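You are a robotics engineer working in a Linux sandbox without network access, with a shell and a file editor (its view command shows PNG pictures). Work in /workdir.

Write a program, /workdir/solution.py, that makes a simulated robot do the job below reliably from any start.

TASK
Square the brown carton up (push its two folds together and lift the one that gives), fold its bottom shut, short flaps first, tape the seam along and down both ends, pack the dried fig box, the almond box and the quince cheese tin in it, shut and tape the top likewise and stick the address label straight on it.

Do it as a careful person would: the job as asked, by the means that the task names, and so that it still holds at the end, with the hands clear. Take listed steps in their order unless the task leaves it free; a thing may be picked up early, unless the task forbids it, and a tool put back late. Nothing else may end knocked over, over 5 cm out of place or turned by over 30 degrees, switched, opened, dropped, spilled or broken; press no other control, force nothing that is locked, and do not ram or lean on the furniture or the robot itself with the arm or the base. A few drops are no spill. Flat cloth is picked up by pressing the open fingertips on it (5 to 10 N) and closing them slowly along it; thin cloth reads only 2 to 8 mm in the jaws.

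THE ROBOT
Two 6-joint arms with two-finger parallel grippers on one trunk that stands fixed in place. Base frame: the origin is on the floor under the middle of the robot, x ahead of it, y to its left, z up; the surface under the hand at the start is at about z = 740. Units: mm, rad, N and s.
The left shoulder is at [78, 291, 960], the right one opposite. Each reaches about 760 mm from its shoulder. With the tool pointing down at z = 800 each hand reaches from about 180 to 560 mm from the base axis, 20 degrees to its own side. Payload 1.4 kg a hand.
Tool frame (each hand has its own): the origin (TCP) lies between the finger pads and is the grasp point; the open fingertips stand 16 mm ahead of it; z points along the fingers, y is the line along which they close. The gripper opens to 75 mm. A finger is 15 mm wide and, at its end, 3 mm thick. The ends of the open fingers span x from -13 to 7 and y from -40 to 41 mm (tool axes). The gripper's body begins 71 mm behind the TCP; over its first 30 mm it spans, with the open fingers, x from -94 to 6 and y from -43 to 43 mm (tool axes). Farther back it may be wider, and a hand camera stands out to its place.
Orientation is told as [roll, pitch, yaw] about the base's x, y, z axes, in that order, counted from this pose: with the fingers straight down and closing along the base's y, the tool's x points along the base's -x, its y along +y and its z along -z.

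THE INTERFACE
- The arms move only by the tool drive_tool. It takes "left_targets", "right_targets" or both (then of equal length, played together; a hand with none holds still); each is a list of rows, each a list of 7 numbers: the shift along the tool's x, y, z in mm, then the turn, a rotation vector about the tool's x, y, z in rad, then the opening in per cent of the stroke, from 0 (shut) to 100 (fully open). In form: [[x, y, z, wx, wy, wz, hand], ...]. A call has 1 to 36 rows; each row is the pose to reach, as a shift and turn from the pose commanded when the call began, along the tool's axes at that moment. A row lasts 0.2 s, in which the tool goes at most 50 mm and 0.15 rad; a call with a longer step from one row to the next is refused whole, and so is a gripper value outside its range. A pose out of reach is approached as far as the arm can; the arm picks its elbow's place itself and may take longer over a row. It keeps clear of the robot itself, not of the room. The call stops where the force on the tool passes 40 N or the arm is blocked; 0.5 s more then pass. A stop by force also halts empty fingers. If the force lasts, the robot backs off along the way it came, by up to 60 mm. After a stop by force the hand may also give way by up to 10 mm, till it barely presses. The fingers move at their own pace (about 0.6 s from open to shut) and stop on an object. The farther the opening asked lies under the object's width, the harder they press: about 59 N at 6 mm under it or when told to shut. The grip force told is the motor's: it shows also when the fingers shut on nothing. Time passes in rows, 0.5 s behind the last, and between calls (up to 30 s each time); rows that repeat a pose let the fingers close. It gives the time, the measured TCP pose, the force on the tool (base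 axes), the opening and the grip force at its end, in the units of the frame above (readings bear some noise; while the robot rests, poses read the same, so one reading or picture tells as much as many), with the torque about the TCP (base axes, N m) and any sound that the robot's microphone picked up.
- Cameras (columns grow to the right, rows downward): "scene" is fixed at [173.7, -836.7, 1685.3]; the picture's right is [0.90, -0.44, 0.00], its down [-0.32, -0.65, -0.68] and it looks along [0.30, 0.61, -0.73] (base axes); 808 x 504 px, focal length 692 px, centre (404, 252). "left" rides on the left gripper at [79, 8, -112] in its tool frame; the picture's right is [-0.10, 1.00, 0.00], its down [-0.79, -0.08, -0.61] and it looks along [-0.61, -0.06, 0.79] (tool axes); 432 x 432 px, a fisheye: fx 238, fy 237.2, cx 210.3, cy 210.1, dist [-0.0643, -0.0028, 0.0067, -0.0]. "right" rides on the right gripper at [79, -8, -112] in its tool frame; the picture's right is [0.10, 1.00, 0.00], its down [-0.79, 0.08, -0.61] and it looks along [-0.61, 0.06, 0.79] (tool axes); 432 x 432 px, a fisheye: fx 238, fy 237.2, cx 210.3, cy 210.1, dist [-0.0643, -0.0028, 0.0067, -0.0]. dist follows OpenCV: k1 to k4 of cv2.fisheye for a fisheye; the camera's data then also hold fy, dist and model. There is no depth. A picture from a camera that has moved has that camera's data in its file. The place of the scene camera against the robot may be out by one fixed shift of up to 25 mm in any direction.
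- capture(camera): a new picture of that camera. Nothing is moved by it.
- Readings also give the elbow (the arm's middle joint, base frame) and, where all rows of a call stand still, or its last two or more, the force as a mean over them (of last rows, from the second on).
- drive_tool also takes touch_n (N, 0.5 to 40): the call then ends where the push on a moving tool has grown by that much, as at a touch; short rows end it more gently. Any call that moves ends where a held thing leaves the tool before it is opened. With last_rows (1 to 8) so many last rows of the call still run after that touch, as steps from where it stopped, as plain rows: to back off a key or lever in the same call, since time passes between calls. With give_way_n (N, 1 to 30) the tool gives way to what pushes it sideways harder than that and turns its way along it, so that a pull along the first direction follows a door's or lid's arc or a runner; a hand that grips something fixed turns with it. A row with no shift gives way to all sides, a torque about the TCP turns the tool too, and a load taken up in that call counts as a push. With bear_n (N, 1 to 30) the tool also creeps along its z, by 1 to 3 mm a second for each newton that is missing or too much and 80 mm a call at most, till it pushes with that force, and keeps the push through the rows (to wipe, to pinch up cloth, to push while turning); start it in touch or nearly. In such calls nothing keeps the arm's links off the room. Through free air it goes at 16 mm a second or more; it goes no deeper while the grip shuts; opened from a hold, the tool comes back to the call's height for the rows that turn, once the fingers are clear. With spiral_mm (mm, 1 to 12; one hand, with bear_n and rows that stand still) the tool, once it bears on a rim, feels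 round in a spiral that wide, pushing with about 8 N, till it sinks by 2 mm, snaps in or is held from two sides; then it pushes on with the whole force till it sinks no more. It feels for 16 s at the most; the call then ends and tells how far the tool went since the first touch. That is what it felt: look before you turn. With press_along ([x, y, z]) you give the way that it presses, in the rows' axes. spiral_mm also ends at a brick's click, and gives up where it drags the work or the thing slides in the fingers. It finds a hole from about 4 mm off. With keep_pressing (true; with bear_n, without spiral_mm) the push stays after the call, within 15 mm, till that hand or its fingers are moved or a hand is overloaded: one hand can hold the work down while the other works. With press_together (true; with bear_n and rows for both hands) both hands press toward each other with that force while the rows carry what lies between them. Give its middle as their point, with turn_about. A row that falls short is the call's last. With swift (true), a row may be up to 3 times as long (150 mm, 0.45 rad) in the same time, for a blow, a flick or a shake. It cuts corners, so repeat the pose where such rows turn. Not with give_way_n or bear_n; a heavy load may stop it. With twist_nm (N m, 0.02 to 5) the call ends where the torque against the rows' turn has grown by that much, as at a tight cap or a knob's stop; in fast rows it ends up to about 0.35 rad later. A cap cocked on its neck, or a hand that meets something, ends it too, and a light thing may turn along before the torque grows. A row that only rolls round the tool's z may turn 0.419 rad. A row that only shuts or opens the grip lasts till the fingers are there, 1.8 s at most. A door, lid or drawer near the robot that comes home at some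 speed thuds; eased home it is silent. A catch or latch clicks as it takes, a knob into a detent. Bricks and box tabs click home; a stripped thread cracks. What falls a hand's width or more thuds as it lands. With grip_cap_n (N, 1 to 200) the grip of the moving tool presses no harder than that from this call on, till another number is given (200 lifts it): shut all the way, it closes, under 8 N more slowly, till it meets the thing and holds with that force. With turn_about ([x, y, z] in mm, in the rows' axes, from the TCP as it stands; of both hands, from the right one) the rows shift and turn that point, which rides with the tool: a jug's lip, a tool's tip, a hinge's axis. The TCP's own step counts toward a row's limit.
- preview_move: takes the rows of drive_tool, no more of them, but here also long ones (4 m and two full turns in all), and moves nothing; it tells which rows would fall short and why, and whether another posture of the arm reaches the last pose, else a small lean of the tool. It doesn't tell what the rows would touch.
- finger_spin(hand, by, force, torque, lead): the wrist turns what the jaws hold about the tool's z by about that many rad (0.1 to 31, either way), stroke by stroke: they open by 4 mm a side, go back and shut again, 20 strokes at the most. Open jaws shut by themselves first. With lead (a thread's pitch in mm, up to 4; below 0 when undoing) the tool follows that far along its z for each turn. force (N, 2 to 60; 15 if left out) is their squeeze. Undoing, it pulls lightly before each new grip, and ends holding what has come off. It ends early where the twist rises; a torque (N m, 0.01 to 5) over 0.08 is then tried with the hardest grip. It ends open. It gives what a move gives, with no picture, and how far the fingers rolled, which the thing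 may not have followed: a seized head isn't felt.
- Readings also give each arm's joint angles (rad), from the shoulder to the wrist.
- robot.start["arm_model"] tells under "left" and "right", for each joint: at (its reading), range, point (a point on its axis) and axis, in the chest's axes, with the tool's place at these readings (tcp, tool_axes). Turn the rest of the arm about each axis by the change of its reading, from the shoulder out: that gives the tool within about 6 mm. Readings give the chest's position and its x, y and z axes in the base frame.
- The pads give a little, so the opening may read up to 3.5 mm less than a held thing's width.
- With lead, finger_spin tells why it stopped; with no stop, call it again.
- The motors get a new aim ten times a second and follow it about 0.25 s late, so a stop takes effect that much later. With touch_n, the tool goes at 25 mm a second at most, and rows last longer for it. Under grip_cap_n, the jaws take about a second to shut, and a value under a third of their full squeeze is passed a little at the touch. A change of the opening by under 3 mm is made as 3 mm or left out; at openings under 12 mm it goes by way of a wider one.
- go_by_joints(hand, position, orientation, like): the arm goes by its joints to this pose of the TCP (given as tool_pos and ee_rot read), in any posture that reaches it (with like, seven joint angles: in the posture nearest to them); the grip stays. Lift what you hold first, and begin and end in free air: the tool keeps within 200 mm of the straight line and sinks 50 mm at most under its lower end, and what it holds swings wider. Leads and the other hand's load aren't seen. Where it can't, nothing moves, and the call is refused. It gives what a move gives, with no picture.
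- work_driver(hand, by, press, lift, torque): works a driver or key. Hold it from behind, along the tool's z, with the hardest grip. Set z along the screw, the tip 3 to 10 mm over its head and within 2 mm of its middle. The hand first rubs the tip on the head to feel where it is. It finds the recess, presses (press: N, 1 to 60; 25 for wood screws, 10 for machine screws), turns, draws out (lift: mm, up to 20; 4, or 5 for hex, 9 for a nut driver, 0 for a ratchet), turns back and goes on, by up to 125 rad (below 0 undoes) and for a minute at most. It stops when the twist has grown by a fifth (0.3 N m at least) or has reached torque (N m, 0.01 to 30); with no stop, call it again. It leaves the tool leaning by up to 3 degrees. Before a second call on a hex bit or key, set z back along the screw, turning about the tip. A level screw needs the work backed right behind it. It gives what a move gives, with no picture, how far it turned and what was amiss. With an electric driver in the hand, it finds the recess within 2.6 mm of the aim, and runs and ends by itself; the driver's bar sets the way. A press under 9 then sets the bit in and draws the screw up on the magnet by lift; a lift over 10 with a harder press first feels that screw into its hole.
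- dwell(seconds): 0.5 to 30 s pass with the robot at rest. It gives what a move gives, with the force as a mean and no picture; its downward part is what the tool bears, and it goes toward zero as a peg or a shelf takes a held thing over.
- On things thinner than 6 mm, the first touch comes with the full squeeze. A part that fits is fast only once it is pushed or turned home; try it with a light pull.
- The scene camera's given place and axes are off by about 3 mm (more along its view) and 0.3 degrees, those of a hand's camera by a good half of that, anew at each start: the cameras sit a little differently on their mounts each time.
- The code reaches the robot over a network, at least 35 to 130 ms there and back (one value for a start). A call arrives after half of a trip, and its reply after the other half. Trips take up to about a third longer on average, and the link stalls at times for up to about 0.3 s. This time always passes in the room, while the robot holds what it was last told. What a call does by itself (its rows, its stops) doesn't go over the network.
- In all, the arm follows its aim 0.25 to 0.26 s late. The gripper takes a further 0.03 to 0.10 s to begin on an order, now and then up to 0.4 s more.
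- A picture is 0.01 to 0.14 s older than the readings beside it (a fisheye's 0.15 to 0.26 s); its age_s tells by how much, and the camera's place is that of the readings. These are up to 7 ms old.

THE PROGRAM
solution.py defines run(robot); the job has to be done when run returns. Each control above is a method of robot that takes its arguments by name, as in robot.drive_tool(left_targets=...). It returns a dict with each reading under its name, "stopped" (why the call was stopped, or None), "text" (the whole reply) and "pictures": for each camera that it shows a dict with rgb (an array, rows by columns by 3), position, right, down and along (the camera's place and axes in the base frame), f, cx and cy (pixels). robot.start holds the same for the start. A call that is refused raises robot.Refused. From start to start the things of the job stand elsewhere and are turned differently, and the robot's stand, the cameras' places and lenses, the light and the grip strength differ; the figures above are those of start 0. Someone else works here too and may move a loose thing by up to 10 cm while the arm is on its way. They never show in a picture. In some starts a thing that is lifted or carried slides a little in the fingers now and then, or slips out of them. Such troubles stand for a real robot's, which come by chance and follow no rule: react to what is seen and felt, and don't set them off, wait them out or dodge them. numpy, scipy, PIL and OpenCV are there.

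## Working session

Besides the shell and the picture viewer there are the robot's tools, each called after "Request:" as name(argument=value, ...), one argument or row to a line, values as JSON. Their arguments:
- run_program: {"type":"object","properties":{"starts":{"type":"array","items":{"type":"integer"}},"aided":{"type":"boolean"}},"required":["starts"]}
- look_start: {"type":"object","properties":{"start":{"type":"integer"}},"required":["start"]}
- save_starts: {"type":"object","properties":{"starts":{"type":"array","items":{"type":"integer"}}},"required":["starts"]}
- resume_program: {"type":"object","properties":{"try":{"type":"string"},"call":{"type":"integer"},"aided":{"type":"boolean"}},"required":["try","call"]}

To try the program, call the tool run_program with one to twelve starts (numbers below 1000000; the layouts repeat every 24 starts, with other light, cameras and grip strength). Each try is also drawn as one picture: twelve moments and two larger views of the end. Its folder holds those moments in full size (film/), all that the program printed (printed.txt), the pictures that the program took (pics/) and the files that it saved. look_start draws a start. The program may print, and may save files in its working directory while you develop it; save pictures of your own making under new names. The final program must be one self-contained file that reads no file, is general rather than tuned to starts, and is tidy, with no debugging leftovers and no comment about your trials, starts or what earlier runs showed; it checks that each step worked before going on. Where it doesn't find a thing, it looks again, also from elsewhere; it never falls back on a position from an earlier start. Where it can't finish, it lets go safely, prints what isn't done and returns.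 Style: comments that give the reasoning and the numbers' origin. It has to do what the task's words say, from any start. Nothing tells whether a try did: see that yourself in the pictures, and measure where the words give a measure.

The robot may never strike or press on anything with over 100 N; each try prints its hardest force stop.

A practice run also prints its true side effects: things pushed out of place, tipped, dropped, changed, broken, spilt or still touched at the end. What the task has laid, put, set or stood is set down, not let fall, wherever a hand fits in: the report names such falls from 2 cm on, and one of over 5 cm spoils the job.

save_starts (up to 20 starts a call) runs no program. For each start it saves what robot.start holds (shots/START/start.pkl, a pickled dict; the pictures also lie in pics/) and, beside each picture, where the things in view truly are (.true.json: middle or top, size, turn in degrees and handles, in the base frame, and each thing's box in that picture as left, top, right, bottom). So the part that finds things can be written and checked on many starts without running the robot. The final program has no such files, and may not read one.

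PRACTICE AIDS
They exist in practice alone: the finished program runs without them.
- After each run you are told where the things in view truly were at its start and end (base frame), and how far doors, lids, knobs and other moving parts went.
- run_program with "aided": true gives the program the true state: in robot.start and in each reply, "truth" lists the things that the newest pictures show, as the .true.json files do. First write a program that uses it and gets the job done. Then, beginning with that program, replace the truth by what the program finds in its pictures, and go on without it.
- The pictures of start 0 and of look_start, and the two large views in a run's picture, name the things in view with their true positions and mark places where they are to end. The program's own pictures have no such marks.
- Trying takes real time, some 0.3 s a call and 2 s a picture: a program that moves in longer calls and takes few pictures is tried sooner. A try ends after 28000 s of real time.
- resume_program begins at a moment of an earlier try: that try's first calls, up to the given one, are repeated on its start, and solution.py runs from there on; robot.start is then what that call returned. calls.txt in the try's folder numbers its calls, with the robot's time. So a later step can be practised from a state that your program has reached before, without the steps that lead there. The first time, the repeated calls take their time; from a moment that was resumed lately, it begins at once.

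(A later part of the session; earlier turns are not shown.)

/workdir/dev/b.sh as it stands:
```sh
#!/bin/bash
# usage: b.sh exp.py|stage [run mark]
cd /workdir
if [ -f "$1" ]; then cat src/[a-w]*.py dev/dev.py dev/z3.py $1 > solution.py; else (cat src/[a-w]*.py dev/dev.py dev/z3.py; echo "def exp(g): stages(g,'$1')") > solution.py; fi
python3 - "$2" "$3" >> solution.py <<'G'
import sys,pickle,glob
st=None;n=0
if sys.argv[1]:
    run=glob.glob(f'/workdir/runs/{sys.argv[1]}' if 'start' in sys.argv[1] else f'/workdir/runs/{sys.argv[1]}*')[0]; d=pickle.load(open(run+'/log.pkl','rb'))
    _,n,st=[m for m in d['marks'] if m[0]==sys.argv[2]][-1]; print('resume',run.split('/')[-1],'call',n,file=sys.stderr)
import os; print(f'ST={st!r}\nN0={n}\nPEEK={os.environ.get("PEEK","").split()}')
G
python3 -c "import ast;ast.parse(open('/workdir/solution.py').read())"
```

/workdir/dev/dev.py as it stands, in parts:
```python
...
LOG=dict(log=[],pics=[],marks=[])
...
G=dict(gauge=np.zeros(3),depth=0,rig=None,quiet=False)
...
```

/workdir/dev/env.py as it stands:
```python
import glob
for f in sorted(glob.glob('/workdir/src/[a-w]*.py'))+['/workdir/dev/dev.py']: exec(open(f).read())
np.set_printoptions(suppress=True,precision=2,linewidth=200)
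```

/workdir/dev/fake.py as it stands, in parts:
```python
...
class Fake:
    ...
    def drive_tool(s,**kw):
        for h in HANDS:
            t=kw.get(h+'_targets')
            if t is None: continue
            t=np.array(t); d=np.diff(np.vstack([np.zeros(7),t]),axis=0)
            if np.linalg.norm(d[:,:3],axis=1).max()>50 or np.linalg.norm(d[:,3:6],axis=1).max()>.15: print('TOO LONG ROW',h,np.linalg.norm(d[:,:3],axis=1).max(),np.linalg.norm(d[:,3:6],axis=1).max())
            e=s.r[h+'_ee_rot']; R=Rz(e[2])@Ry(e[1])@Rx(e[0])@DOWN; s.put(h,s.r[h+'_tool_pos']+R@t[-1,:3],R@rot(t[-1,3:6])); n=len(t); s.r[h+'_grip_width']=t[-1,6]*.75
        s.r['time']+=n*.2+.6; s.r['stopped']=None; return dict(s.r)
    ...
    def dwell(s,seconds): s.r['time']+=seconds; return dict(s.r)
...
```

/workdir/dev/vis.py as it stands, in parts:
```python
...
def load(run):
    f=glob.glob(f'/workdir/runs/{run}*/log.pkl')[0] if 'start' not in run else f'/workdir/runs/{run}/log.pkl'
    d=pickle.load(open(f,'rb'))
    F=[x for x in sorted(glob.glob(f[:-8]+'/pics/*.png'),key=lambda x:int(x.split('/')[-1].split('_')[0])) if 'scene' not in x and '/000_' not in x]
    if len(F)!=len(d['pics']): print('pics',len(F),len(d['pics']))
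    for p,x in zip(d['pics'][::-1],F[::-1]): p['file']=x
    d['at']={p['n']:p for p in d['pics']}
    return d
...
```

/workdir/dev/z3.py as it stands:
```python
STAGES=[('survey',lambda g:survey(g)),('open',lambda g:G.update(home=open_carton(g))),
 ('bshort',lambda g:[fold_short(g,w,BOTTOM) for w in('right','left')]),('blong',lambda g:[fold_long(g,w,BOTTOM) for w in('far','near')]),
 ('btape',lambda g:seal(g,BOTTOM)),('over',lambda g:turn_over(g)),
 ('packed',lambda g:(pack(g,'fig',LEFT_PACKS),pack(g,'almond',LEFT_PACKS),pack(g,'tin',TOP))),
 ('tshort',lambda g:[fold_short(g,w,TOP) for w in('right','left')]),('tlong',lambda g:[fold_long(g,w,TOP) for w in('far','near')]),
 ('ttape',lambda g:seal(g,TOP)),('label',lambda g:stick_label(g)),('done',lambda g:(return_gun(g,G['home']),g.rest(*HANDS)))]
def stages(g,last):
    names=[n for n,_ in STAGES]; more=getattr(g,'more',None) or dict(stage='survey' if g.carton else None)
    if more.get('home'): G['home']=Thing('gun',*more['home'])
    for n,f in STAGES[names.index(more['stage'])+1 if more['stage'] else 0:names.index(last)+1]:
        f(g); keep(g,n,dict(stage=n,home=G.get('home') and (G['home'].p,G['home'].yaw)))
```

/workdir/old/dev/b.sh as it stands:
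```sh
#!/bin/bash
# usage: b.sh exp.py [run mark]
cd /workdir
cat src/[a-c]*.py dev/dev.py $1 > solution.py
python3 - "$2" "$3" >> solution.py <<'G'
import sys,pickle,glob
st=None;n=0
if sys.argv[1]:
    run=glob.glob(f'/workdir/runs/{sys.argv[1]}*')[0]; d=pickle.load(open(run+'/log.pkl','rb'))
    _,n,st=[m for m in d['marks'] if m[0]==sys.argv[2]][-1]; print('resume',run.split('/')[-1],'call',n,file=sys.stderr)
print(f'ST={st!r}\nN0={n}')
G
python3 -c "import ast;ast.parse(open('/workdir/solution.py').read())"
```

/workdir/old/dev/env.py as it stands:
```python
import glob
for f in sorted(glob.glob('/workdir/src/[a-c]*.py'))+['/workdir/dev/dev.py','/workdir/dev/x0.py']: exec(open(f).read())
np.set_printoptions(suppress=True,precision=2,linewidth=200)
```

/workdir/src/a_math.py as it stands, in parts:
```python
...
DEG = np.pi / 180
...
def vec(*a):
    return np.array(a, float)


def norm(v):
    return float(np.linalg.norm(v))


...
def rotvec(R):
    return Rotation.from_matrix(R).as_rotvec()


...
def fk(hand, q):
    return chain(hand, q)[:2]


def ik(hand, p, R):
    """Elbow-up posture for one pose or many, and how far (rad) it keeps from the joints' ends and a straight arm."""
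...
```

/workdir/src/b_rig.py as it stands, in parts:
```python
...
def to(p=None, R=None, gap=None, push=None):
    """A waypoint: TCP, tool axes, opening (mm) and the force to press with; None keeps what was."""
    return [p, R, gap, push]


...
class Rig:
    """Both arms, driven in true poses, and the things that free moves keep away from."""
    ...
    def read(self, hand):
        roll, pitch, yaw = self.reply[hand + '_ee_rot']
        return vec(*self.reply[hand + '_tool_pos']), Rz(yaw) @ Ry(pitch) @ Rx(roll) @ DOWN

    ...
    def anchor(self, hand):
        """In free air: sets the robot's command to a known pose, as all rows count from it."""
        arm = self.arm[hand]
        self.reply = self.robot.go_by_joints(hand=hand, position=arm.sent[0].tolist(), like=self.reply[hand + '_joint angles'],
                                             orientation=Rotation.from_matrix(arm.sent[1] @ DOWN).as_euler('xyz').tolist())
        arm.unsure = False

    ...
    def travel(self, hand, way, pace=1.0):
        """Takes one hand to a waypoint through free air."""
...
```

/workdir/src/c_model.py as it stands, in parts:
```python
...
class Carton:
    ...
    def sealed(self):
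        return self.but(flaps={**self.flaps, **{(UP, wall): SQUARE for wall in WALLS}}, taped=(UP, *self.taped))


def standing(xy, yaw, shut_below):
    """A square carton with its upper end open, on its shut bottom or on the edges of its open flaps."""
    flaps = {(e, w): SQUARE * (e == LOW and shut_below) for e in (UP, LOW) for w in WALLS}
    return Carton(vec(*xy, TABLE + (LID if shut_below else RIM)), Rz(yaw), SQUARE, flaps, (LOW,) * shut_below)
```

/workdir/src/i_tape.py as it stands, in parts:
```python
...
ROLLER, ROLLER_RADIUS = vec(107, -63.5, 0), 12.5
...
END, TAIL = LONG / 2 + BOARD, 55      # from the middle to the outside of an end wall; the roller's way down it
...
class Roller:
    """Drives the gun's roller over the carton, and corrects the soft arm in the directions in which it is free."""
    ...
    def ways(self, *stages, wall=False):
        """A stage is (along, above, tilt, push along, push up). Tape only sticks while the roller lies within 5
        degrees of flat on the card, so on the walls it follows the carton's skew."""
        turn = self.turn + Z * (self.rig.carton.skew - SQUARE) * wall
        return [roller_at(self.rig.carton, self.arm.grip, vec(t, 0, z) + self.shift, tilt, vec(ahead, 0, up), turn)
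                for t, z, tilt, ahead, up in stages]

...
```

```bash
cd /workdir && dev/L 067_start4 'travel|STOP' 260 | grep -v STOP
```

```text
travel ok lag [-11. 1. 46.] 47.0 turn 0.160 [0.01 -0.03 -0.02 -0.11 -0. -0.02] F [5.8, -1.2, -3.2] M [0.16, 0.09, 0.0] z 1136 dt 6.7
up30 ok lag [-12. 0. 48.] 49.6 turn 0.151 [0. -0.03 -0.04 -0.08 -0.01 -0.01] F [0.5, -0.9, -9.5] M [0.14, -0.14, 0.01] z 1170 dt 1.0
dn30 BLK row 2 ( lag [-11. -0. 74.] 75.3 turn 0.270 [0. -0.03 -0.03 -0.21 -0.01 -0.01] F [0.5, 0.4, -0.5] M [0.09, -0.1, -0.01] z 1098 dt 1.5
 again lag [-9. -1. 49.] 49.6 turn 0.166 [-0. -0.03 -0.03 -0.11 -0.01 -0.01] F [2.5, -0.2, -4.7] M [0.17, 0.02, 0.01] z 1124
up30 slow ok lag [-13. -1. 50.] 51.9 turn 0.158 [0. -0.03 -0.04 -0.09 -0. -0.01] F [0.2, -1.4, -6.7] M [0.13, -0.06, 0.02] z 1168 dt 1.8
dn30 hold BLK row 4 ( lag [-11. -1. 73.] 73.7 turn 0.264 [0. -0.02 -0.03 -0.21 0. -0.01] F [0.9, -0.5, -2.4] M [0.06, -0.07, -0.01] z 1100 dt 1.9
 again lag [-9. 0. 49.] 49.6 turn 0.167 [0. -0.02 -0.03 -0.11 -0. -0.01] F [-0.7, 0.5, -6.8] M [0.11, -0.03, 0.0] z 1124
up30 hold ok lag [-12. -1. 48.] 49.7 turn 0.158 [-0. -0.03 -0.03 -0.1 -0. -0.01] F [0.0, -0.7, -7.4] M [0.14, -0.05, 0.02] z 1170 dt 1.4
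y15 ok lag [-8. 0. 47.] 47.3 turn 0.153 [0.01 -0.01 -0.04 -0.1 0.01 -0.01] F [-2.8, -1.5, -4.1] M [0.11, 0.07, 0.05] z 1165 dt 0.9
-y15 ok lag [-14. 0. 45.] 46.9 turn 0.151 [0. -0.04 -0.02 -0.1 -0. -0.01] F [3.9, 1.4, -5.6] M [0.09, -0.02, -0.11] z 1167 dt 1.0
x15 ok lag [-9. -0. 49.] 50.0 turn 0.163 [-0. -0.01 -0.04 -0.11 -0. -0.01] F [-4.5, 0.4, -5.3] M [0.08, 0.04, -0.06] z 1164 dt 1.0
-x15 ok lag [-13. 1. 40.] 42.0 turn 0.138 [0.01 -0.03 -0.01 -0.09 0.01 -0.01] F [4.3, -0.8, -3.6] M [0.09, -0.02, 0.02] z 1169 dt 1.0
up3 ok lag [-13. 1. 52.] 54.0 turn 0.165 [0.01 -0.03 -0.04 -0.1 0.01 -0.01] F [1.5, -1.3, -9.4] M [0.09, -0.12, 0.0] z 1169 dt 0.8
still ok lag [-13. 1. 52.] 53.8 turn 0.163 [0.01 -0.03 -0.04 -0.09 0.01 -0.01] F [0.8, -0.2, -7.8] M [0.07, -0.06, 0.04] z 1169 dt 0.9
dn33 BLK row 2 ( lag [-12. 1. 75.] 75.6 turn 0.267 [0.01 -0.03 -0.03 -0.21 0.01 -0.01] F [-0.3, 1.4, -1.3] M [0.04, -0.09, 0.04] z 1098 dt 1.5
 again lag [-10. 1. 47.] 48.2 turn 0.161 [0.01 -0.03 -0.02 -0.11 0.01 -0.01] F [2.8, -0.3, -7.3] M [0.09, -0.06, -0.01] z 1126
up70 ok lag [-13. -1. 46.] 48.1 turn 0.153 [0. -0.02 -0.03 -0.1 0. -0.01] F [0.8, -2.6, -8.0] M [0.09, -0.08, 0.0] z 1213 dt 1.2
dn70 BLK row 3 ( lag [-11. -2. 74.] 74.9 turn 0.274 [-0. -0.02 -0.03 -0.23 -0. -0.01] F [-0.7, 0.1, -1.7] M [0.06, -0.04, -0.03] z 1099 dt 1.7
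 again lag [-9. -1. 48.] 48.8 turn 0.167 [-0. -0.02 -0.02 -0.12 -0. -0.01] F [-0.8, -0.6, -3.5] M [0.16, 0.12, -0.03] z 1125
dn30 ok lag [-7. -1. 37.] 37.9 turn 0.140 [-0. -0.01 -0.01 -0.11 -0.01 -0.01] F [3.2, 0.9, -2.5] M [0.07, 0.15, -0.05] z 1104 dt 1.0
up30 ok lag [-10. -1. 46.] 46.9 turn 0.152 [-0. -0.03 -0.03 -0.09 -0.01 -0.01] F [1.0, 0.1, -7.4] M [0.08, -0.09, -0.02] z 1141 dt 1.0
dn30 BLK row 2 ( lag [-9. -2. 72.] 72.6 turn 0.268 [-0. -0.02 -0.03 -0.22 -0.01 -0.01] F [-0.8, 0.3, -1.8] M [0.07, -0.04, -0.03] z 1070 dt 1.5
 again lag [-7. -1. 45.] 45.8 turn 0.160 [-0. -0.02 -0.03 -0.11 -0. -0.01] F [-0.8, 1.6, -2.5] M [0.18, 0.13, -0.04] z 1096
up30 slow ok lag [-10. -1. 50.] 51.2 turn 0.159 [-0. -0.03 -0.04 -0.09 -0. -0.01] F [0.8, 0.5, -7.8] M [0.14, -0.1, -0.03] z 1137 dt 1.8
dn30 hold BLK row 4 ( lag [-9. -2. 73.] 73.7 turn 0.267 [-0. -0.03 -0.03 -0.21 -0.01 -0.01] F [-0.6, -1.1, -1.4] M [0.06, -0.05, 0.01] z 1068 dt 1.8
 again lag [-7. -1. 47.] 47.7 turn 0.162 [-0. -0.03 -0.03 -0.11 -0.01 -0.01] F [0.4, -0.5, -4.5] M [0.11, 0.08, 0.0] z 1094
up30 hold ok lag [-9. -1. 47.] 48.1 turn 0.150 [-0. -0.03 -0.04 -0.08 -0. -0.01] F [0.8, 0.8, -6.6] M [0.1, -0.09, -0.03] z 1140 dt 1.4
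y15 ok lag [-6. 0. 43.] 43.7 turn 0.143 [0.01 -0.01 -0.04 -0.1 0.01 -0.02] F [-3.3, -1.2, -5.0] M [0.13, -0.03, 0.09] z 1137 dt 1.0
-y15 ok lag [-11. -2. 42.] 43.7 turn 0.144 [-0.01 -0.03 -0.02 -0.09 -0.01 -0. ] F [3.9, 0.9, -4.9] M [0.11, -0.05, 0.02] z 1138 dt 1.0
x15 ok lag [-7. -2. 48.] 48.5 turn 0.157 [-0.01 -0.02 -0.04 -0.1 -0.01 -0. ] F [-6.3, 0.5, -4.7] M [0.1, 0.03, -0.05] z 1134 dt 1.0
-x15 ok lag [-12. 0. 41.] 42.6 turn 0.138 [0.01 -0.04 -0.01 -0.09 0. -0.01] F [7.7, 0.3, -4.3] M [0.05, -0.1, -0.04] z 1138 dt 0.9
up3 ok lag [-11. -0. 51.] 51.8 turn 0.162 [0. -0.03 -0.04 -0.09 -0. -0.01] F [1.1, -1.6, -9.9] M [0.12, -0.12, 0.02] z 1140 dt 0.8
still ok lag [-11. -0. 51.] 51.8 turn 0.162 [0. -0.03 -0.04 -0.09 -0. -0.01] F [1.0, -1.7, -6.9] M [0.07, -0.08, 0.04] z 1140 dt 1.0
dn33 BLK row 2 ( lag [-11. -0. 71.] 71.9 turn 0.269 [0. -0.02 -0.02 -0.23 0. -0.01] F [-0.4, -0.1, -1.2] M [0.07, -0.1, 0.03] z 1070 dt 1.4
 again lag [-8. -0. 42.] 42.5 turn 0.149 [0. -0.02 -0.02 -0.11 0. -0.01] F [1.8, -2.0, -5.4] M [0.11, -0.01, 0.03] z 1100
up70 ok lag [-11. 0. 47.] 48.8 turn 0.146 [0.01 -0.03 -0.04 -0.08 0. -0.01] F [0.9, 0.3, -7.8] M [0.09, -0.08, -0.05] z 1181 dt 1.2
dn70 BLK row 3 ( lag [-10. -1. 75.] 75.5 turn 0.267 [0. -0.04 -0.03 -0.2 -0. -0.01] F [-0.4, 0.5, -1.3] M [0.08, -0.08, 0.01] z 1067 dt 1.7
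 again lag [-8. 0. 53.] 53.3 turn 0.181 [0. -0.03 -0.03 -0.12 -0. -0.01] F [-0.1, 1.0, -5.0] M [0.12, 0.07, 0.01] z 1089
dn30 BLK row 2 ( lag [-8. 1. 68.] 68.4 turn 0.265 [0.01 -0.01 -0.02 -0.23 0. -0.02] F [-0.2, 0.0, -0.7] M [0.03, -0.09, -0.03] z 1042 dt 1.4
 again lag [-6. -0. 42.] 42.6 turn 0.163 [-0. -0.01 -0.02 -0.14 -0.01 -0.01] F [1.9, 0.1, -3.9] M [0.15, 0.12, 0.08] z 1067
END t=174 calls 114 cpu 1
```

```bash
cd /workdir && export OMP_NUM_THREADS=1 && cat > /tmp/e1.py <<'E'
def exp(g):
    np.set_printoptions(precision=3)
    G['quiet']=True
    g.carton=standing(vec(438,-70),5*DEG,False).sealed()
    arm=g.arm['right']; home=Roller(g).ways((-END-ROLLER_RADIUS-45,-TAIL,0,0,0))[0]
    Rig.after_stop=lambda *a:None
    def state():
        (p,R),(q,Q)=arm.sent,g.read('right')
        return f"lag {norm(p-q):.1f} turn {norm(rotvec(R@Q.T)):.3f} {np.round(ik('right',p,R)[0]-ik('right',q,Q)[0],3)[1:4]} F {g.reply['right_wrist_force']} z {q[2]:.0f}"
    def raw(tag,qs,**kw):
        p0,R0=arm.sent; P=[fk('right',q) for q in qs]; t=g.reply['time']
        g.reply=g.robot.drive_tool(right_targets=[[*R0.T@(p-p0),*rotvec(R0.T@R),0] for p,R in P],**kw); arm.sent=P[-1]
        print(f'{tag:12s}','BLK' if g.reply['stopped'] else 'ok ',state(),f"dt {g.reply['time']-t:.1f}")
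        if g.reply['stopped']: g.anchor('right'); return False
        return True
    try: g.travel('right',to(home[0]+40*Z,home[1]))
    except Retry: g.anchor('right')
    lo=ik('right',*arm.sent)[0]; hi=ik('right',arm.sent[0]+30*Z,arm.sent[1])[0]; e=np.eye(6)[3]
    up=lambda:raw('up',[(lo+hi)/2,hi]); dn=[(lo+hi)/2,lo]
    up()
    for k in range(1,14):
        if not raw(f'q4-{k*.004:.3f}',[hi-e*k*.004]): break
    for tag,kw in (('give',dict(give_way_n=30)),('touch',dict(touch_n=40)),('twist',dict(twist_nm=5)),('swift',dict(swift=True))):
        raw('dn',[lo+e*.03]); up(); raw(tag,dn,**kw); g.anchor('right'); print('       again',state())
    for r in (.03,.02,.01,.005):
        up(); raw(f'relax{r}',dn+[lo,lo+e*r])
        raw('back',[lo+e*.03])
    up(); raw('relax short',dn+[lo+e*.02])
E
dev/b.sh /tmp/e1.py 066_start4 taken
```

```text
resume 066_start4 call 73
```

Request:
resume_program(
  try="066_start4",
  call=73,
)

```text
start 4: the program ran to its end; ended at 177 s after 47 calls; force stops 0; side effects: parcel gun is still touched; parcel gun does not stay where it was left; picture: runs/068_start4/film.png
truly, at the start (base frame, mm): dried fig box middle [434.0, 231.0, 758.0], turned 115.0 degrees; brown carton inside top [345.0, 7.0, 818.0], turned -105.0 degrees; almond box middle [365.0, 349.0, 757.0], turned 23.0 degrees; quince cheese tin middle [297.0, -309.0, 762.0], turned -113.0 degrees; address label middle [572.0, 267.0, 815.0], turned -70.0 degrees; brown carton back wall middle [355.0, -151.0, 751.0], turned to 178.0 degrees (shut 90.0, open 0.0); brown carton back bottom flap middle [264.0, -127.0, 751.0], turned to 0.0 degrees (shut 90.0, open 0.0); brown carton right wall middle [347.0, -180.0, 744.0], turned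 to 2.0 degrees (shut 90.0, open 0.0); brown carton right bottom flap middle [260.0, -157.0, 744.0], turned to -0.0 degrees (shut 90.0, open 0.0); brown carton back top flap middle [446.0, -175.0, 751.0], turned to 0.0 degrees (shut 90.0, open 0.0); brown carton right top flap middle [434.0, -203.0, 744.0], turned to -0.0 degrees (shut 90.0, open 0.0); brown carton front bottom flap middle [302.0, 18.0, 742.0], turned to 0.0 degrees (shut 90.0, open 0.0); brown carton left wall middle [401.0, 23.0, 748.0], turned to 2.0 degrees (shut 90.0, open 0.0); brown carton left bottom flap middle [314.0, 46.0, 748.0], turned to 0.0 degrees (shut 90.0, open 0.0); brown carton front top flap middle [484.0, -30.0, 742.0], turned to 0.0 degrees (shut 90.0, open 0.0); brown carton left top flap middle [488.0, 0.0, 748.0], turned to 0.0 degrees (shut 90.0, open 0.0)
truly, at the end (base frame, mm): brown carton middle [393.0, -6.0, 742.0], turned -105.0 degrees; dried fig box middle [434.0, 231.0, 758.0], turned 115.0 degrees; brown carton inside top [345.0, 7.0, 818.0], turned -105.0 degrees; almond box middle [365.0, 349.0, 757.0], turned 23.0 degrees; quince cheese tin middle [297.0, -309.0, 762.0], turned -113.0 degrees; address label middle [572.0, 267.0, 815.0], turned -70.0 degrees; red tape gun middle [475.0, -277.0, 1071.0], turned -5.0 degrees; label feeder middle [596.0, 276.0, 777.0], turned -70.0 degrees; brown carton back top flap middle [446.0, -175.0, 751.0], turned to 0.0 degrees (shut 90.0, open 0.0); brown carton left bottom flap middle [314.0, 46.0, 748.0], turned to 0.0 degrees (shut 90.0, open 0.0); brown carton right top flap middle [434.0, -203.0, 744.0], turned to -0.0 degrees (shut 90.0, open 0.0); brown carton back wall middle [355.0, -151.0, 751.0], turned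 to 178.0 degrees (shut 90.0, open 0.0); brown carton right wall middle [347.0, -180.0, 744.0], turned to 2.0 degrees (shut 90.0, open 0.0); brown carton left wall middle [401.0, 23.0, 748.0], turned to 2.0 degrees (shut 90.0, open 0.0); brown carton front bottom flap middle [302.0, 18.0, 742.0], turned to 0.0 degrees (shut 90.0, open 0.0); brown carton front top flap middle [484.0, -30.0, 742.0], turned to 0.0 degrees (shut 90.0, open 0.0)
truly, parts that move: brown carton back wall turns from 90 (shut) to 0 (open) degrees: 178 at the start, 178 to 178 on the way, 178 at the end; brown carton back bottom flap turns from 90 (shut) to 0 (open) degrees: 0 at the start, 0 to 0 on the way, 0 at the end; brown carton right wall turns from 90 (shut) to 0 (open) degrees: 2 at the start, 2 to 2 on the way, 2 at the end; brown carton right bottom flap turns from 90 (shut) to 0 (open) degrees: -0 at the start, -0 to -0 on the way, -0 at the end; brown carton back top flap turns from 90 (shut) to 0 (open) degrees: 0 at the start, 0 to 0 on the way, 0 at the end; brown carton right top flap turns from 90 (shut) to 0 (open) degrees: -0 at the start, -0 to -0 on the way, -0 at the end; brown carton front bottom flap turns from 90 (shut) to 0 (open) degrees: 0 at the start, 0 to 0 on the way, 0 at the end; brown carton left wall turns from 90 (shut) to 0 (open) degrees: 2 at the start, 2 to 2 on the way, 2 at the end
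```

```bash
cd /workdir && dev/L 068_start4 '.' 160 | grep -v 'STOP\|^up '
```

```text
q4-0.004 ok lag 51.5 turn 0.162 [-0.027 -0.037 -0.097] F [0.8, -0.4, -6.7] z 1162 dt 0.8
q4-0.008 BLK lag 85.3 turn 0.283 [-0.037 -0.05 -0.194] F [-0.8, 0.4, -1.9] z 1129 dt 1.3
dn BLK lag 73.2 turn 0.261 [-0.024 -0.031 -0.205] F [-0.3, -0.3, -1.8] z 1102 dt 1.5
give BLK lag 72.5 turn 0.268 [-0.019 -0.024 -0.224] F [-0.9, -0.3, -2.3] z 1110 dt 1.4
 again lag 43.9 turn 0.151 [-0.02 -0.022 -0.107] F [-0.6, -1.2, -3.5] z 1138
dn ok lag 38.0 turn 0.128 [-0.017 -0.023 -0.086] F [-2.1, -0.8, -4.8] z 1137 dt 0.7
touch BLK lag 73.7 turn 0.265 [-0.022 -0.03 -0.212] F [0.2, 1.0, -1.0] z 1109 dt 2.4
 again lag 48.2 turn 0.162 [-0.024 -0.026 -0.111] F [0.6, -0.3, -4.7] z 1134
dn BLK lag 77.2 turn 0.266 [-0.033 -0.039 -0.192] F [-0.2, 0.3, -0.8] z 1098 dt 1.2
twist BLK lag 73.5 turn 0.274 [-0.016 -0.025 -0.231] F [-0.3, 0.3, -2.3] z 1109 dt 1.5
 again lag 44.3 turn 0.152 [-0.018 -0.024 -0.109] F [-0.5, -1.2, -2.8] z 1138
dn ok lag 39.5 turn 0.133 [-0.017 -0.024 -0.091] F [-2.6, -0.5, -4.7] z 1135 dt 0.8
swift ok lag 38.4 turn 0.138 [-0.015 -0.014 -0.108] F [0.6, -0.5, -4.9] z 1144 dt 0.9
 again lag 38.6 turn 0.140 [-0.014 -0.013 -0.111] F [0.4, -1.0, -1.4] z 1144
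relax0.03 BLK lag 68.4 turn 0.242 [-0.027 -0.027 -0.186] F [0.5, -0.7, -1.5] z 1107 dt 1.9
back BLK lag 81.2 turn 0.280 [-0.038 -0.037 -0.203] F [0.2, -0.4, -1.6] z 1094 dt 1.2
relax0.02 BLK lag 69.8 turn 0.246 [-0.031 -0.028 -0.186] F [0.2, -0.1, -2.2] z 1108 dt 1.9
back ok lag 48.2 turn 0.161 [-0.026 -0.026 -0.107] F [4.8, 0.6, -6.8] z 1127 dt 0.8
relax0.01 ok lag 37.9 turn 0.132 [-0.019 -0.015 -0.097] F [0.1, 0.0, -5.4] z 1142 dt 1.3
back BLK lag 69.5 turn 0.244 [-0.032 -0.028 -0.181] F [-0.2, 0.1, -1.8] z 1106 dt 1.4
relax0.005 BLK lag 72.2 turn 0.262 [-0.027 -0.024 -0.209] F [-0.1, 0.2, -1.1] z 1109 dt 1.8
back BLK lag 75.5 turn 0.259 [-0.038 -0.035 -0.185] F [-0.6, -0.8, -1.4] z 1100 dt 1.3
relax short ok lag 35.1 turn 0.126 [-0.011 -0.016 -0.097] F [-1.6, -1.4, -2.4] z 1142 dt 1.2
END t=177 calls 120 cpu 1
```

```bash
cd /workdir && export OMP_NUM_THREADS=1 && cat > /tmp/e1.py <<'E'
def exp(g):
    G['quiet']=True
    g.carton=standing(vec(438,-70),5*DEG,False).sealed()
    arm=g.arm['right']; home=Roller(g).ways((-END-ROLLER_RADIUS-45,-TAIL,0,0,0))[0]
    Rig.after_stop=lambda *a:None
    try: g.travel('right',to(home[0]+60*Z,home[1]))
    except Retry: g.anchor('right')
    q0=ik('right',*arm.sent)[0]; rng=np.random.default_rng(1); LOG['S']=S=[]
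    for name,d in (('flat',(0,0,0,0,0,0)),('down30',(0,0,-.3,.9,0,0)),('down50',(0,0,-.6,1.6,0,0)),('aside',(-.3,0,0,0,.8,0)),('far',(-.3,.9,-1.3,.4,0,0))):
        for k in range(22):
            if k==0 or blk:
                arm.sent=fk('right',q0+d+vec(0,-.05,-.05,-.05,0,0)*rng.choice([-1,0,1],6)); g.anchor('right')
            q=q0+d+vec(.012,.025,.025,.03,.02,.01)*rng.uniform(-1,1,6); arm.sent=fk('right',q); g.anchor('right')
            r=g.robot.dwell(seconds=.5); g.reply=r; rd=ik('right',*g.read('right'))[0]; n=0
            for n in range(3):
                g.reply=g.robot.drive_tool(right_targets=[[0,0,0,0,0,0,0]]); blk=bool(g.reply['stopped'])
                if blk: break
            S.append(dict(name=name,q=q,rd=rd,F=r.get('right_mean force'),F1=r['right_wrist_force'],M=r['right_moment'],blk=blk,n=n))
E
dev/b.sh /tmp/e1.py 066_start4 taken
```

```text
resume 066_start4 call 73
```

Request:
resume_program(
  try="066_start4",
  call=73,
)

```text
start 4: the program ran to its end; ended at 408 s after 322 calls; force stops 0; side effects: parcel gun is still touched; picture: runs/069_start4/film.png
truly, at the start (base frame, mm): dried fig box middle [434.0, 231.0, 758.0], turned 115.0 degrees; brown carton inside top [345.0, 7.0, 818.0], turned -105.0 degrees; almond box middle [365.0, 349.0, 757.0], turned 23.0 degrees; quince cheese tin middle [297.0, -309.0, 762.0], turned -113.0 degrees; address label middle [572.0, 267.0, 815.0], turned -70.0 degrees; brown carton back wall middle [355.0, -151.0, 751.0], turned to 178.0 degrees (shut 90.0, open 0.0); brown carton back bottom flap middle [264.0, -127.0, 751.0], turned to 0.0 degrees (shut 90.0, open 0.0); brown carton right wall middle [347.0, -180.0, 744.0], turned to 2.0 degrees (shut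 90.0, open 0.0); brown carton right bottom flap middle [260.0, -157.0, 744.0], turned to -0.0 degrees (shut 90.0, open 0.0); brown carton back top flap middle [446.0, -175.0, 751.0], turned to 0.0 degrees (shut 90.0, open 0.0); brown carton right top flap middle [434.0, -203.0, 744.0], turned to -0.0 degrees (shut 90.0, open 0.0); brown carton front bottom flap middle [302.0, 18.0, 742.0], turned to 0.0 degrees (shut 90.0, open 0.0); brown carton left wall middle [401.0, 23.0, 748.0], turned to 2.0 degrees (shut 90.0, open 0.0); brown carton left bottom flap middle [314.0, 46.0, 748.0], turned to 0.0 degrees (shut 90.0, open 0.0); brown carton front top flap middle [484.0, -30.0, 742.0], turned to 0.0 degrees (shut 90.0, open 0.0); brown carton left top flap middle [488.0, 0.0, 748.0], turned to 0.0 degrees (shut 90.0, open 0.0)
truly, at the end (base frame, mm): brown carton middle [393.0, -6.0, 742.0], turned -105.0 degrees; dried fig box middle [434.0, 231.0, 758.0], turned 115.0 degrees; brown carton inside top [345.0, 7.0, 818.0], turned -105.0 degrees; almond box middle [365.0, 349.0, 757.0], turned 23.0 degrees; quince cheese tin middle [297.0, -309.0, 762.0], turned -113.0 degrees; address label middle [572.0, 267.0, 815.0], turned -70.0 degrees; red tape gun middle [374.0, -284.0, 1055.0], turned -174.0 degrees; brown carton right top flap middle [434.0, -203.0, 744.0], turned to -0.0 degrees (shut 90.0, open 0.0); brown carton back top flap middle [446.0, -175.0, 751.0], turned to 0.0 degrees (shut 90.0, open 0.0); brown carton right wall middle [347.0, -180.0, 744.0], turned to 2.0 degrees (shut 90.0, open 0.0); label feeder middle [596.0, 276.0, 777.0], turned -70.0 degrees; brown carton back wall middle [355.0, -151.0, 751.0], turned to 178.0 degrees (shut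 90.0, open 0.0); brown carton left bottom flap middle [314.0, 46.0, 748.0], turned to 0.0 degrees (shut 90.0, open 0.0); brown carton right bottom flap middle [260.0, -157.0, 744.0], turned to -0.0 degrees (shut 90.0, open 0.0); brown carton back bottom flap middle [264.0, -127.0, 751.0], turned to 0.0 degrees (shut 90.0, open 0.0); brown carton left wall middle [401.0, 23.0, 748.0], turned to 2.0 degrees (shut 90.0, open 0.0)
truly, parts that move: brown carton back wall turns from 90 (shut) to 0 (open) degrees: 178 at the start, 178 to 178 on the way, 178 at the end; brown carton back bottom flap turns from 90 (shut) to 0 (open) degrees: 0 at the start, 0 to 0 on the way, 0 at the end; brown carton right wall turns from 90 (shut) to 0 (open) degrees: 2 at the start, 2 to 2 on the way, 2 at the end; brown carton right bottom flap turns from 90 (shut) to 0 (open) degrees: -0 at the start, -0 to -0 on the way, -0 at the end; brown carton back top flap turns from 90 (shut) to 0 (open) degrees: 0 at the start, 0 to 0 on the way, 0 at the end; brown carton right top flap turns from 90 (shut) to 0 (open) degrees: -0 at the start, -0 to -0 on the way, -0 at the end; brown carton front bottom flap turns from 90 (shut) to 0 (open) degrees: 0 at the start, 0 to 0 on the way, 0 at the end; brown carton left wall turns from 90 (shut) to 0 (open) degrees: 2 at the start, 2 to 2 on the way, 2 at the end
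```

```bash
cd /workdir && tail -3 runs/069_start4/log.txt; cat > /tmp/a.py <<'E'
exec(open('/workdir/dev/vis.py').read())
np.set_printoptions(precision=3,suppress=True,linewidth=200)
S=pickle.load(open('runs/069_start4/log.pkl','rb'))['S']
for name in dict.fromkeys(s['name'] for s in S):
    print(name)
    for s in sorted([s for s in S if s['name']==name],key=lambda s:norm(s['F'])):
        (p,R),(q,Q)=fk('right',s['q']),fk('right',s['rd'])
        print('  ',('BLK%d'%s['n']) if s['blk'] else 'ok  ',f"lag {norm(p-q):.0f} turn {norm(rotvec(R@Q.T)):.3f} |F| {norm(s['F']):.1f} Fz {s['F'][2]:.1f}",(1000*(s['q']-s['rd'])).astype(int))
E
python3 /tmp/a.py
```

```text
Refused: it found no way there; nothing moved

END t=408 calls 394 cpu 1
flat
   BLK0 lag 39 turn 0.135 |F| 1.4 Fz -1.2 [  -2  -15  -16 -102    6   -7]
   BLK0 lag 38 turn 0.132 |F| 1.6 Fz -1.0 [ -2 -15 -17 -97   4  -8]
   BLK0 lag 38 turn 0.135 |F| 1.8 Fz -1.4 [  -4  -12  -15 -105    0  -12]
   BLK0 lag 36 turn 0.123 |F| 2.3 Fz -2.0 [  2 -17 -16 -87 -12  -5]
   BLK0 lag 36 turn 0.127 |F| 2.6 Fz -2.3 [ -2 -14 -12 -98   4 -12]
   ok   lag 36 turn 0.128 |F| 2.9 Fz -2.8 [  4 -12 -14 -99   1 -13]
   ok   lag 36 turn 0.125 |F| 3.1 Fz -3.0 [  0 -15 -14 -92  -3 -13]
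   BLK0 lag 46 turn 0.156 |F| 3.8 Fz -2.6 [   2  -30  -12 -112   -5   -7]
   ok   lag 41 turn 0.132 |F| 4.0 Fz -3.1 [  3 -32 -14 -83  -5  -9]
   BLK0 lag 46 turn 0.157 |F| 4.4 Fz -3.1 [   1  -27  -16 -112   -3   -8]
   BLK0 lag 47 turn 0.155 |F| 4.7 Fz -4.1 [   4  -30  -22 -100   -6   -9]
   ok   lag 43 turn 0.143 |F| 4.8 Fz -3.2 [  4 -31 -13 -96  -6 -11]
   ok   lag 42 turn 0.142 |F| 4.9 Fz -2.9 [  1 -30 -11 -99  -6  -9]
   BLK0 lag 46 turn 0.158 |F| 5.2 Fz -3.1 [  -1  -29  -11 -115   -6   -2]
   BLK0 lag 47 turn 0.153 |F| 5.6 Fz -3.5 [  1 -37 -16 -97   0 -10]
   BLK2 lag 48 turn 0.155 |F| 5.7 Fz -4.5 [   1  -12  -39 -101   -5  -10]
   ok   lag 44 turn 0.137 |F| 5.8 Fz -5.0 [  1 -17 -38 -80  -4  -8]
   BLK0 lag 56 turn 0.178 |F| 6.5 Fz -6.3 [   2  -29  -37 -110    7  -10]
   BLK0 lag 52 turn 0.165 |F| 6.5 Fz -6.4 [   2  -25  -35 -103   -2   -9]
   BLK0 lag 55 turn 0.179 |F| 6.7 Fz -6.6 [  -6  -27  -32 -116   -8  -10]
   BLK0 lag 52 turn 0.164 |F| 6.9 Fz -6.8 [  2 -30 -34 -98   5  -6]
   BLK0 lag 56 turn 0.181 |F| 7.3 Fz -7.1 [  -2  -33  -34 -111    6  -15]
down30
   ok   lag 25 turn 0.089 |F| 1.9 Fz -1.6 [  3  -8 -11 -67   5 -12]
   ok   lag 34 turn 0.113 |F| 3.3 Fz -3.2 [ -6 -13 -23 -74  -3  -9]
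   ok   lag 31 turn 0.107 |F| 3.4 Fz -3.2 [  4 -10 -18 -76   4 -10]
   ok   lag 29 turn 0.099 |F| 3.5 Fz -3.4 [ -1  -8 -19 -68  -3 -13]
   ok   lag 33 turn 0.110 |F| 3.6 Fz -3.3 [ -2 -23 -18 -66   5 -10]
   ok   lag 37 turn 0.131 |F| 3.8 Fz -2.1 [  4 -29  -9 -90   2  -6]
   ok   lag 35 turn 0.121 |F| 3.8 Fz -1.7 [ -6 -27 -12 -80   3  -5]
   ok   lag 34 turn 0.114 |F| 3.9 Fz -3.4 [ -2 -25 -16 -70   7 -10]
   ok   lag 37 turn 0.122 |F| 4.1 Fz -2.2 [ -4 -29 -15 -76   0  -4]
   ok   lag 36 turn 0.121 |F| 4.2 Fz -2.0 [ -4 -28 -14 -77  -4  -4]
   ok   lag 30 turn 0.096 |F| 4.3 Fz -4.0 [ -6 -10 -22 -62  -3  -6]
   ok   lag 43 turn 0.134 |F| 4.7 Fz -4.0 [ -2 -30 -28 -75   7  -2]
   ok   lag 38 turn 0.122 |F| 5.0 Fz -4.8 [ -5 -12 -28 -79  -4  -4]
   ok   lag 37 turn 0.122 |F| 5.2 Fz -4.7 [  0 -11 -26 -83   1  -3]
   ok   lag 33 turn 0.106 |F| 5.5 Fz -4.9 [  5  -8 -25 -72   7   0]
   ok   lag 37 turn 0.112 |F| 5.7 Fz -5.5 [  0 -12 -34 -65   4  -4]
   ok   lag 42 turn 0.132 |F| 5.9 Fz -5.6 [  0 -31 -29 -70  11  -5]
   ok   lag 39 turn 0.123 |F| 6.0 Fz -5.8 [ -1 -14 -32 -73   1 -12]
   ok   lag 41 turn 0.133 |F| 6.2 Fz -5.7 [  4 -11 -32 -87  -1 -10]
   ok   lag 40 turn 0.127 |F| 6.5 Fz -5.8 [ -1 -10 -35 -79  -5  -9]
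   ok   lag 44 turn 0.135 |F| 7.1 Fz -7.0 [  6 -31 -33 -69  11  -4]
   ok   lag 48 turn 0.149 |F| 7.2 Fz -7.1 [ -7 -31 -34 -82  -2  -7]
down50
   ok   lag 17 turn 0.068 |F| 1.9 Fz -1.9 [  1  -5  -8 -53   6 -11]
   ok   lag 17 turn 0.064 |F| 2.2 Fz -2.0 [  2 -11  -9 -42   2  -2]
   ok   lag 26 turn 0.094 |F| 3.1 Fz -2.4 [  1 -22 -16 -54  11  -4]
   ok   lag 19 turn 0.073 |F| 3.1 Fz -1.4 [  0 -23 -10 -37   9  -9]
   ok   lag 23 turn 0.088 |F| 3.2 Fz -1.2 [  2 -22 -11 -53   5  -7]
   ok   lag 25 turn 0.092 |F| 3.5 Fz -3.3 [  3 -17 -17 -55   1  -9]
   ok   lag 17 turn 0.064 |F| 3.5 Fz -3.3 [ -7  -7 -11 -44   0  -5]
   ok   lag 22 turn 0.084 |F| 3.9 Fz -1.6 [  1 -25  -8 -49   6  -7]
   ok   lag 23 turn 0.084 |F| 4.1 Fz -3.4 [ -4 -23 -16 -42   7  -5]
   ok   lag 22 turn 0.081 |F| 4.2 Fz -4.0 [  4  -8 -14 -57   0  -8]
   ok   lag 21 turn 0.075 |F| 4.5 Fz -4.2 [  0 -17 -17 -38   0 -10]
   ok   lag 31 turn 0.108 |F| 5.8 Fz -5.7 [ -4 -26 -28 -52   4   0]
   ok   lag 30 turn 0.105 |F| 6.3 Fz -6.3 [ -7 -29 -24 -50  -3  -2]
   ok   lag 30 turn 0.103 |F| 6.4 Fz -6.3 [  0 -26 -29 -46   6  -9]
   ok   lag 22 turn 0.075 |F| 6.4 Fz -6.0 [  3  -8 -25 -39   7  -9]
   ok   lag 27 turn 0.092 |F| 6.5 Fz -6.5 [ -1 -22 -27 -40   0  -9]
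   ok   lag 27 turn 0.095 |F| 6.6 Fz -6.2 [  4  -8 -24 -59   9 -12]
   ok   lag 28 turn 0.096 |F| 6.7 Fz -6.3 [  0  -6 -30 -56  -4 -14]
   ok   lag 24 turn 0.086 |F| 6.7 Fz -6.3 [  0  -8 -23 -53   6 -12]
   ok   lag 29 turn 0.101 |F| 6.8 Fz -6.6 [ -2 -13 -25 -60   4  -2]
   ok   lag 28 turn 0.092 |F| 7.2 Fz -6.8 [  3  -7 -33 -49   1 -10]
   ok   lag 24 turn 0.078 |F| 7.3 Fz -7.0 [ -2 -10 -27 -39  -8  -3]
```

```bash
cd /workdir && export OMP_NUM_THREADS=1 && cat > /tmp/a.py <<'E'
exec(open('/workdir/dev/vis.py').read())
np.set_printoptions(precision=2,suppress=True,linewidth=200)
rows=[]
for f in sorted(glob.glob('/workdir/runs/0[4-6]*/log.pkl')):
    try: d=pickle.load(open(f,'rb'))
    except Exception as e: continue
    L={l.get('n'):l['r'] for l in d['log']}; bad=min([n for n,r in L.items() if n and r.get('stopped')]+[1e9]); last={}
    for l in d.get('plays',[]):
        if l['n']>=bad or l['n'] not in L: continue
        (p,R),(q,Q)=fk(l['h'],l['sent']),fk(l['h'],l['read']); e=p-q; r=L[l['n']]; F=np.array(r.get(l['h']+'_mean force') or r[l['h']+'_wrist_force'])
        rows.append((norm(e)-25-4*norm(F),norm(e),norm(rotvec(R@Q.T)),norm(F),norm(r[l['h']+'_moment']),f.split('/')[-2],l['n'],[w for w in l['who'] if w not in('w','go','move')][:1],np.round(e),F,np.round(l['push'],1)))
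for r in sorted(rows,key=lambda r:-r[0])[:40]: print(np.array(r[:5]),*r[5:])
E
python3 /tmp/a.py
```

```text
[16.94 73.8   0.28  7.97  0.28] 062_start0 202 ['bend_long'] [-22.   9. -70.] [2.  0.4 7.7] [ 0.  0. -8.]
[16.58 73.83  0.28  8.06  0.16] 062_start7 186 ['bend_long'] [-18.  10. -71.] [1.4 0.8 7.9] [ 0.  0. -8.]
[14.26 75.43  0.29  9.04  0.24] 063_start7 186 ['bend_long'] [-19.   8. -73.] [ 1.6 -0.1  8.9] [ 0.  0. -8.]
[14.09 73.48  0.27  8.6   0.16] 064_start7 207 ['bend_long'] [-18.   8. -71.] [1.7 0.7 8.4] [ 0.  0. -8.]
[12.25 67.7   0.26  7.61  0.72] 063_start7 233 ['roll'] [-2. 26. 62.] [ 0.6 -2.4 -7.2] [-0.2  4.5  0.7]
[11.85 76.92  0.29 10.02  0.14] 064_start1 243 ['bend_long'] [-17.   8. -75.] [ 0.6  0.1 10. ] [ 0.  0. -8.]
[11.2  76.88  0.31 10.17  0.94] 063_start7 232 ['roll'] [-3. 36. 68.] [ 0.2 -6.4 -7.9] [-0.3  5.5  0.7]
[ 9.92 75.84  0.29 10.23  0.1 ] 062_start3 241 ['bend_long'] [-23.  10. -72.] [ 2.   0.8 10. ] [ 0.  0. -8.]
[ 9.92 66.16  0.27  7.81  1.01] 063_start7 231 ['roll'] [ 3. 38. 54.] [-1.3 -6.1 -4.7] [-0.3  5.5  0. ]
[ 9.22 74.07  0.28  9.96  0.16] 062_start4 208 ['bend_long'] [-17.   8. -72.] [1.7 0.6 9.8] [ 0.  0. -8.]
[ 5.35 44.78  0.16  3.61  0.15] 063_start7 234 ['roll'] [ 0.  6. 44.] [ 2.5 -1.  -2.4] [-0.1  2.   0.7]
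[ 3.51 67.47  0.27  9.74  0.91] 064_start7 266 ['roll'] [-11.  25.  62.] [ 1.2 -6.1 -7.5] [-0.4  5.5  0.7]
[ 1.95 43.27  0.15  4.08  0.18] 064_start7 253 ['travel'] [-9.  1. 42.] [ 2.4 -0.8 -3.2] [0. 0. 0.]
[ 1.31 60.78  0.24  8.62  0.65] 064_start7 267 ['roll'] [-10.  16.  58.] [-0.5 -2.9 -8.1] [-0.4  4.5  0.7]
[-0.43 46.6   0.16  5.51  0.13] 064_start7 260 ['travel'] [-3. -0. 46.] [-4.3 -2.8 -2. ] [0. 0. 0.]
[-0.89 47.44  0.15  5.83  0.09] 063_start7 227 ['settle'] [ 2.  2. 47.] [-2.3 -0.8 -5.3] [0. 0. 0.]
[-1.17 44.88  0.16  5.26  0.22] 063_start7 219 ['travel'] [-2.  2. 45.] [ 4.  -1.2 -3.2] [0. 0. 0.]
[-1.29 46.96  0.16  5.81  0.2 ] 069_start4 75 ['travel'] [-13.   1.  45.] [ 5.2 -1.2 -2.3] [0. 0. 0.]
[-1.51 44.28  0.14  5.2   0.11] 064_start7 261 ['settle'] [-4. -1. 44.] [-1.1 -0.9 -5. ] [0. 0. 0.]
[-1.58 48.18  0.15  6.19  0.11] 063_start7 229 ['roll'] [ 3.  2. 48.] [ 1.4 -0.6 -6. ] [0. 0. 0.]
[-2.05 42.42  0.14  4.87  0.11] 064_start7 264 ['roll'] [-2.  1. 42.] [-1.8 -2.6 -3.7] [0. 0. 0.]
[-2.24 61.57  0.22  9.7   0.72] 064_start1 310 ['roll'] [-12.  17.  58.] [ 1.6 -4.2 -8.6] [-0.4  4.5  0.7]
[-2.33 65.67  0.25 10.75  0.92] 064_start1 309 ['roll'] [-11.  25.  60.] [-1.2 -7.8 -7.3] [-0.5  5.5  0.7]
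[-3.33 49.78  0.16  7.03  0.23] 064_start1 311 ['roll'] [-9.  5. 49.] [-0.5  0.4 -7. ] [-0.2  2.   0.7]
[-3.82 49.81  0.16  7.16  0.13] 063_start7 226 ['travel'] [ 3.  1. 50.] [-2.3 -2.5 -6.3] [0. 0. 0.]
[-3.83 34.75  0.14  3.4   0.56] 064_start1 337 ['roll'] [ 16. -30.   8.] [-2.8 -1.5 -1.2] [ 0.4 -4.5 -0.7]
[-4.17 44.68  0.13  5.96  0.11] 064_start1 314 ['roll'] [-7.  1. 44.] [-1.4 -1.5 -5.6] [-0.2  1.8  0.3]
[-4.31 50.36  0.17  7.42  0.27] 064_start7 268 ['roll'] [-7.  6. 49.] [ 0.  -0.5 -7.4] [-0.2  2.   0.7]
[-4.97 46.96  0.16  6.73  0.18] 067_start4 75 ['travel'] [-11.   1.  46.] [ 5.8 -1.2 -3.2] [0. 0. 0.]
[-4.97 46.96  0.16  6.73  0.18] 068_start4 75 ['travel'] [-11.   1.  46.] [ 5.8 -1.2 -3.2] [0. 0. 0.]
[-5.3  58.63  0.24  9.73  0.84] 064_start7 265 ['roll'] [-6. 27. 52.] [-3.5 -8.  -4.3] [-0.4  5.5  0. ]
[-5.73 43.77  0.13  6.13  0.09] 064_start1 313 ['roll'] [-8.  7. 42.] [ 1.7 -1.  -5.8] [-0.2  1.8  0.3]
[-6.66 46.7   0.15  7.09  0.18] 064_start1 307 ['roll'] [-5.  0. 46.] [ 0.5 -1.  -7. ] [0. 0. 0.]
[-6.82 37.93  0.13  4.94  0.1 ] 064_start1 304 ['settle'] [-8. -1. 37.] [ 3.  -0.4 -3.9] [0. 0. 0.]
[-7.25 44.98  0.16  6.81  0.17] 064_start1 289 ['travel'] [-11.   2.  44.] [ 4.8 -0.5 -4.8] [0. 0. 0.]
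[-7.26 54.49  0.22  9.19  0.87] 064_start1 308 ['roll'] [-7. 26. 48.] [-3.  -7.3 -4.7] [-0.5  5.5  0. ]
[-7.41 47.47  0.15  7.47  0.16] 064_start1 306 ['roll'] [-6.  0. 47.] [ 1.5 -0.5 -7.3] [0. 0. 0.]
[-7.72 42.23  0.14  6.24  0.07] 064_start7 270 ['roll'] [-7.  5. 41.] [-0.1 -1.3 -6.1] [-0.1  1.8  0.3]
[-7.86 69.61  0.19 13.12  0.19] 064_start1 110 ['square'] [-33.  29. -54.] [-1.3  1.2 13. ] [  1.9  -0.2 -14. ]
[-8.17 44.88  0.14  7.01  0.15] 064_start7 271 ['roll'] [-6.  1. 44.] [-0.2 -1.7 -6.8] [-0.1  1.8  0.3]
```

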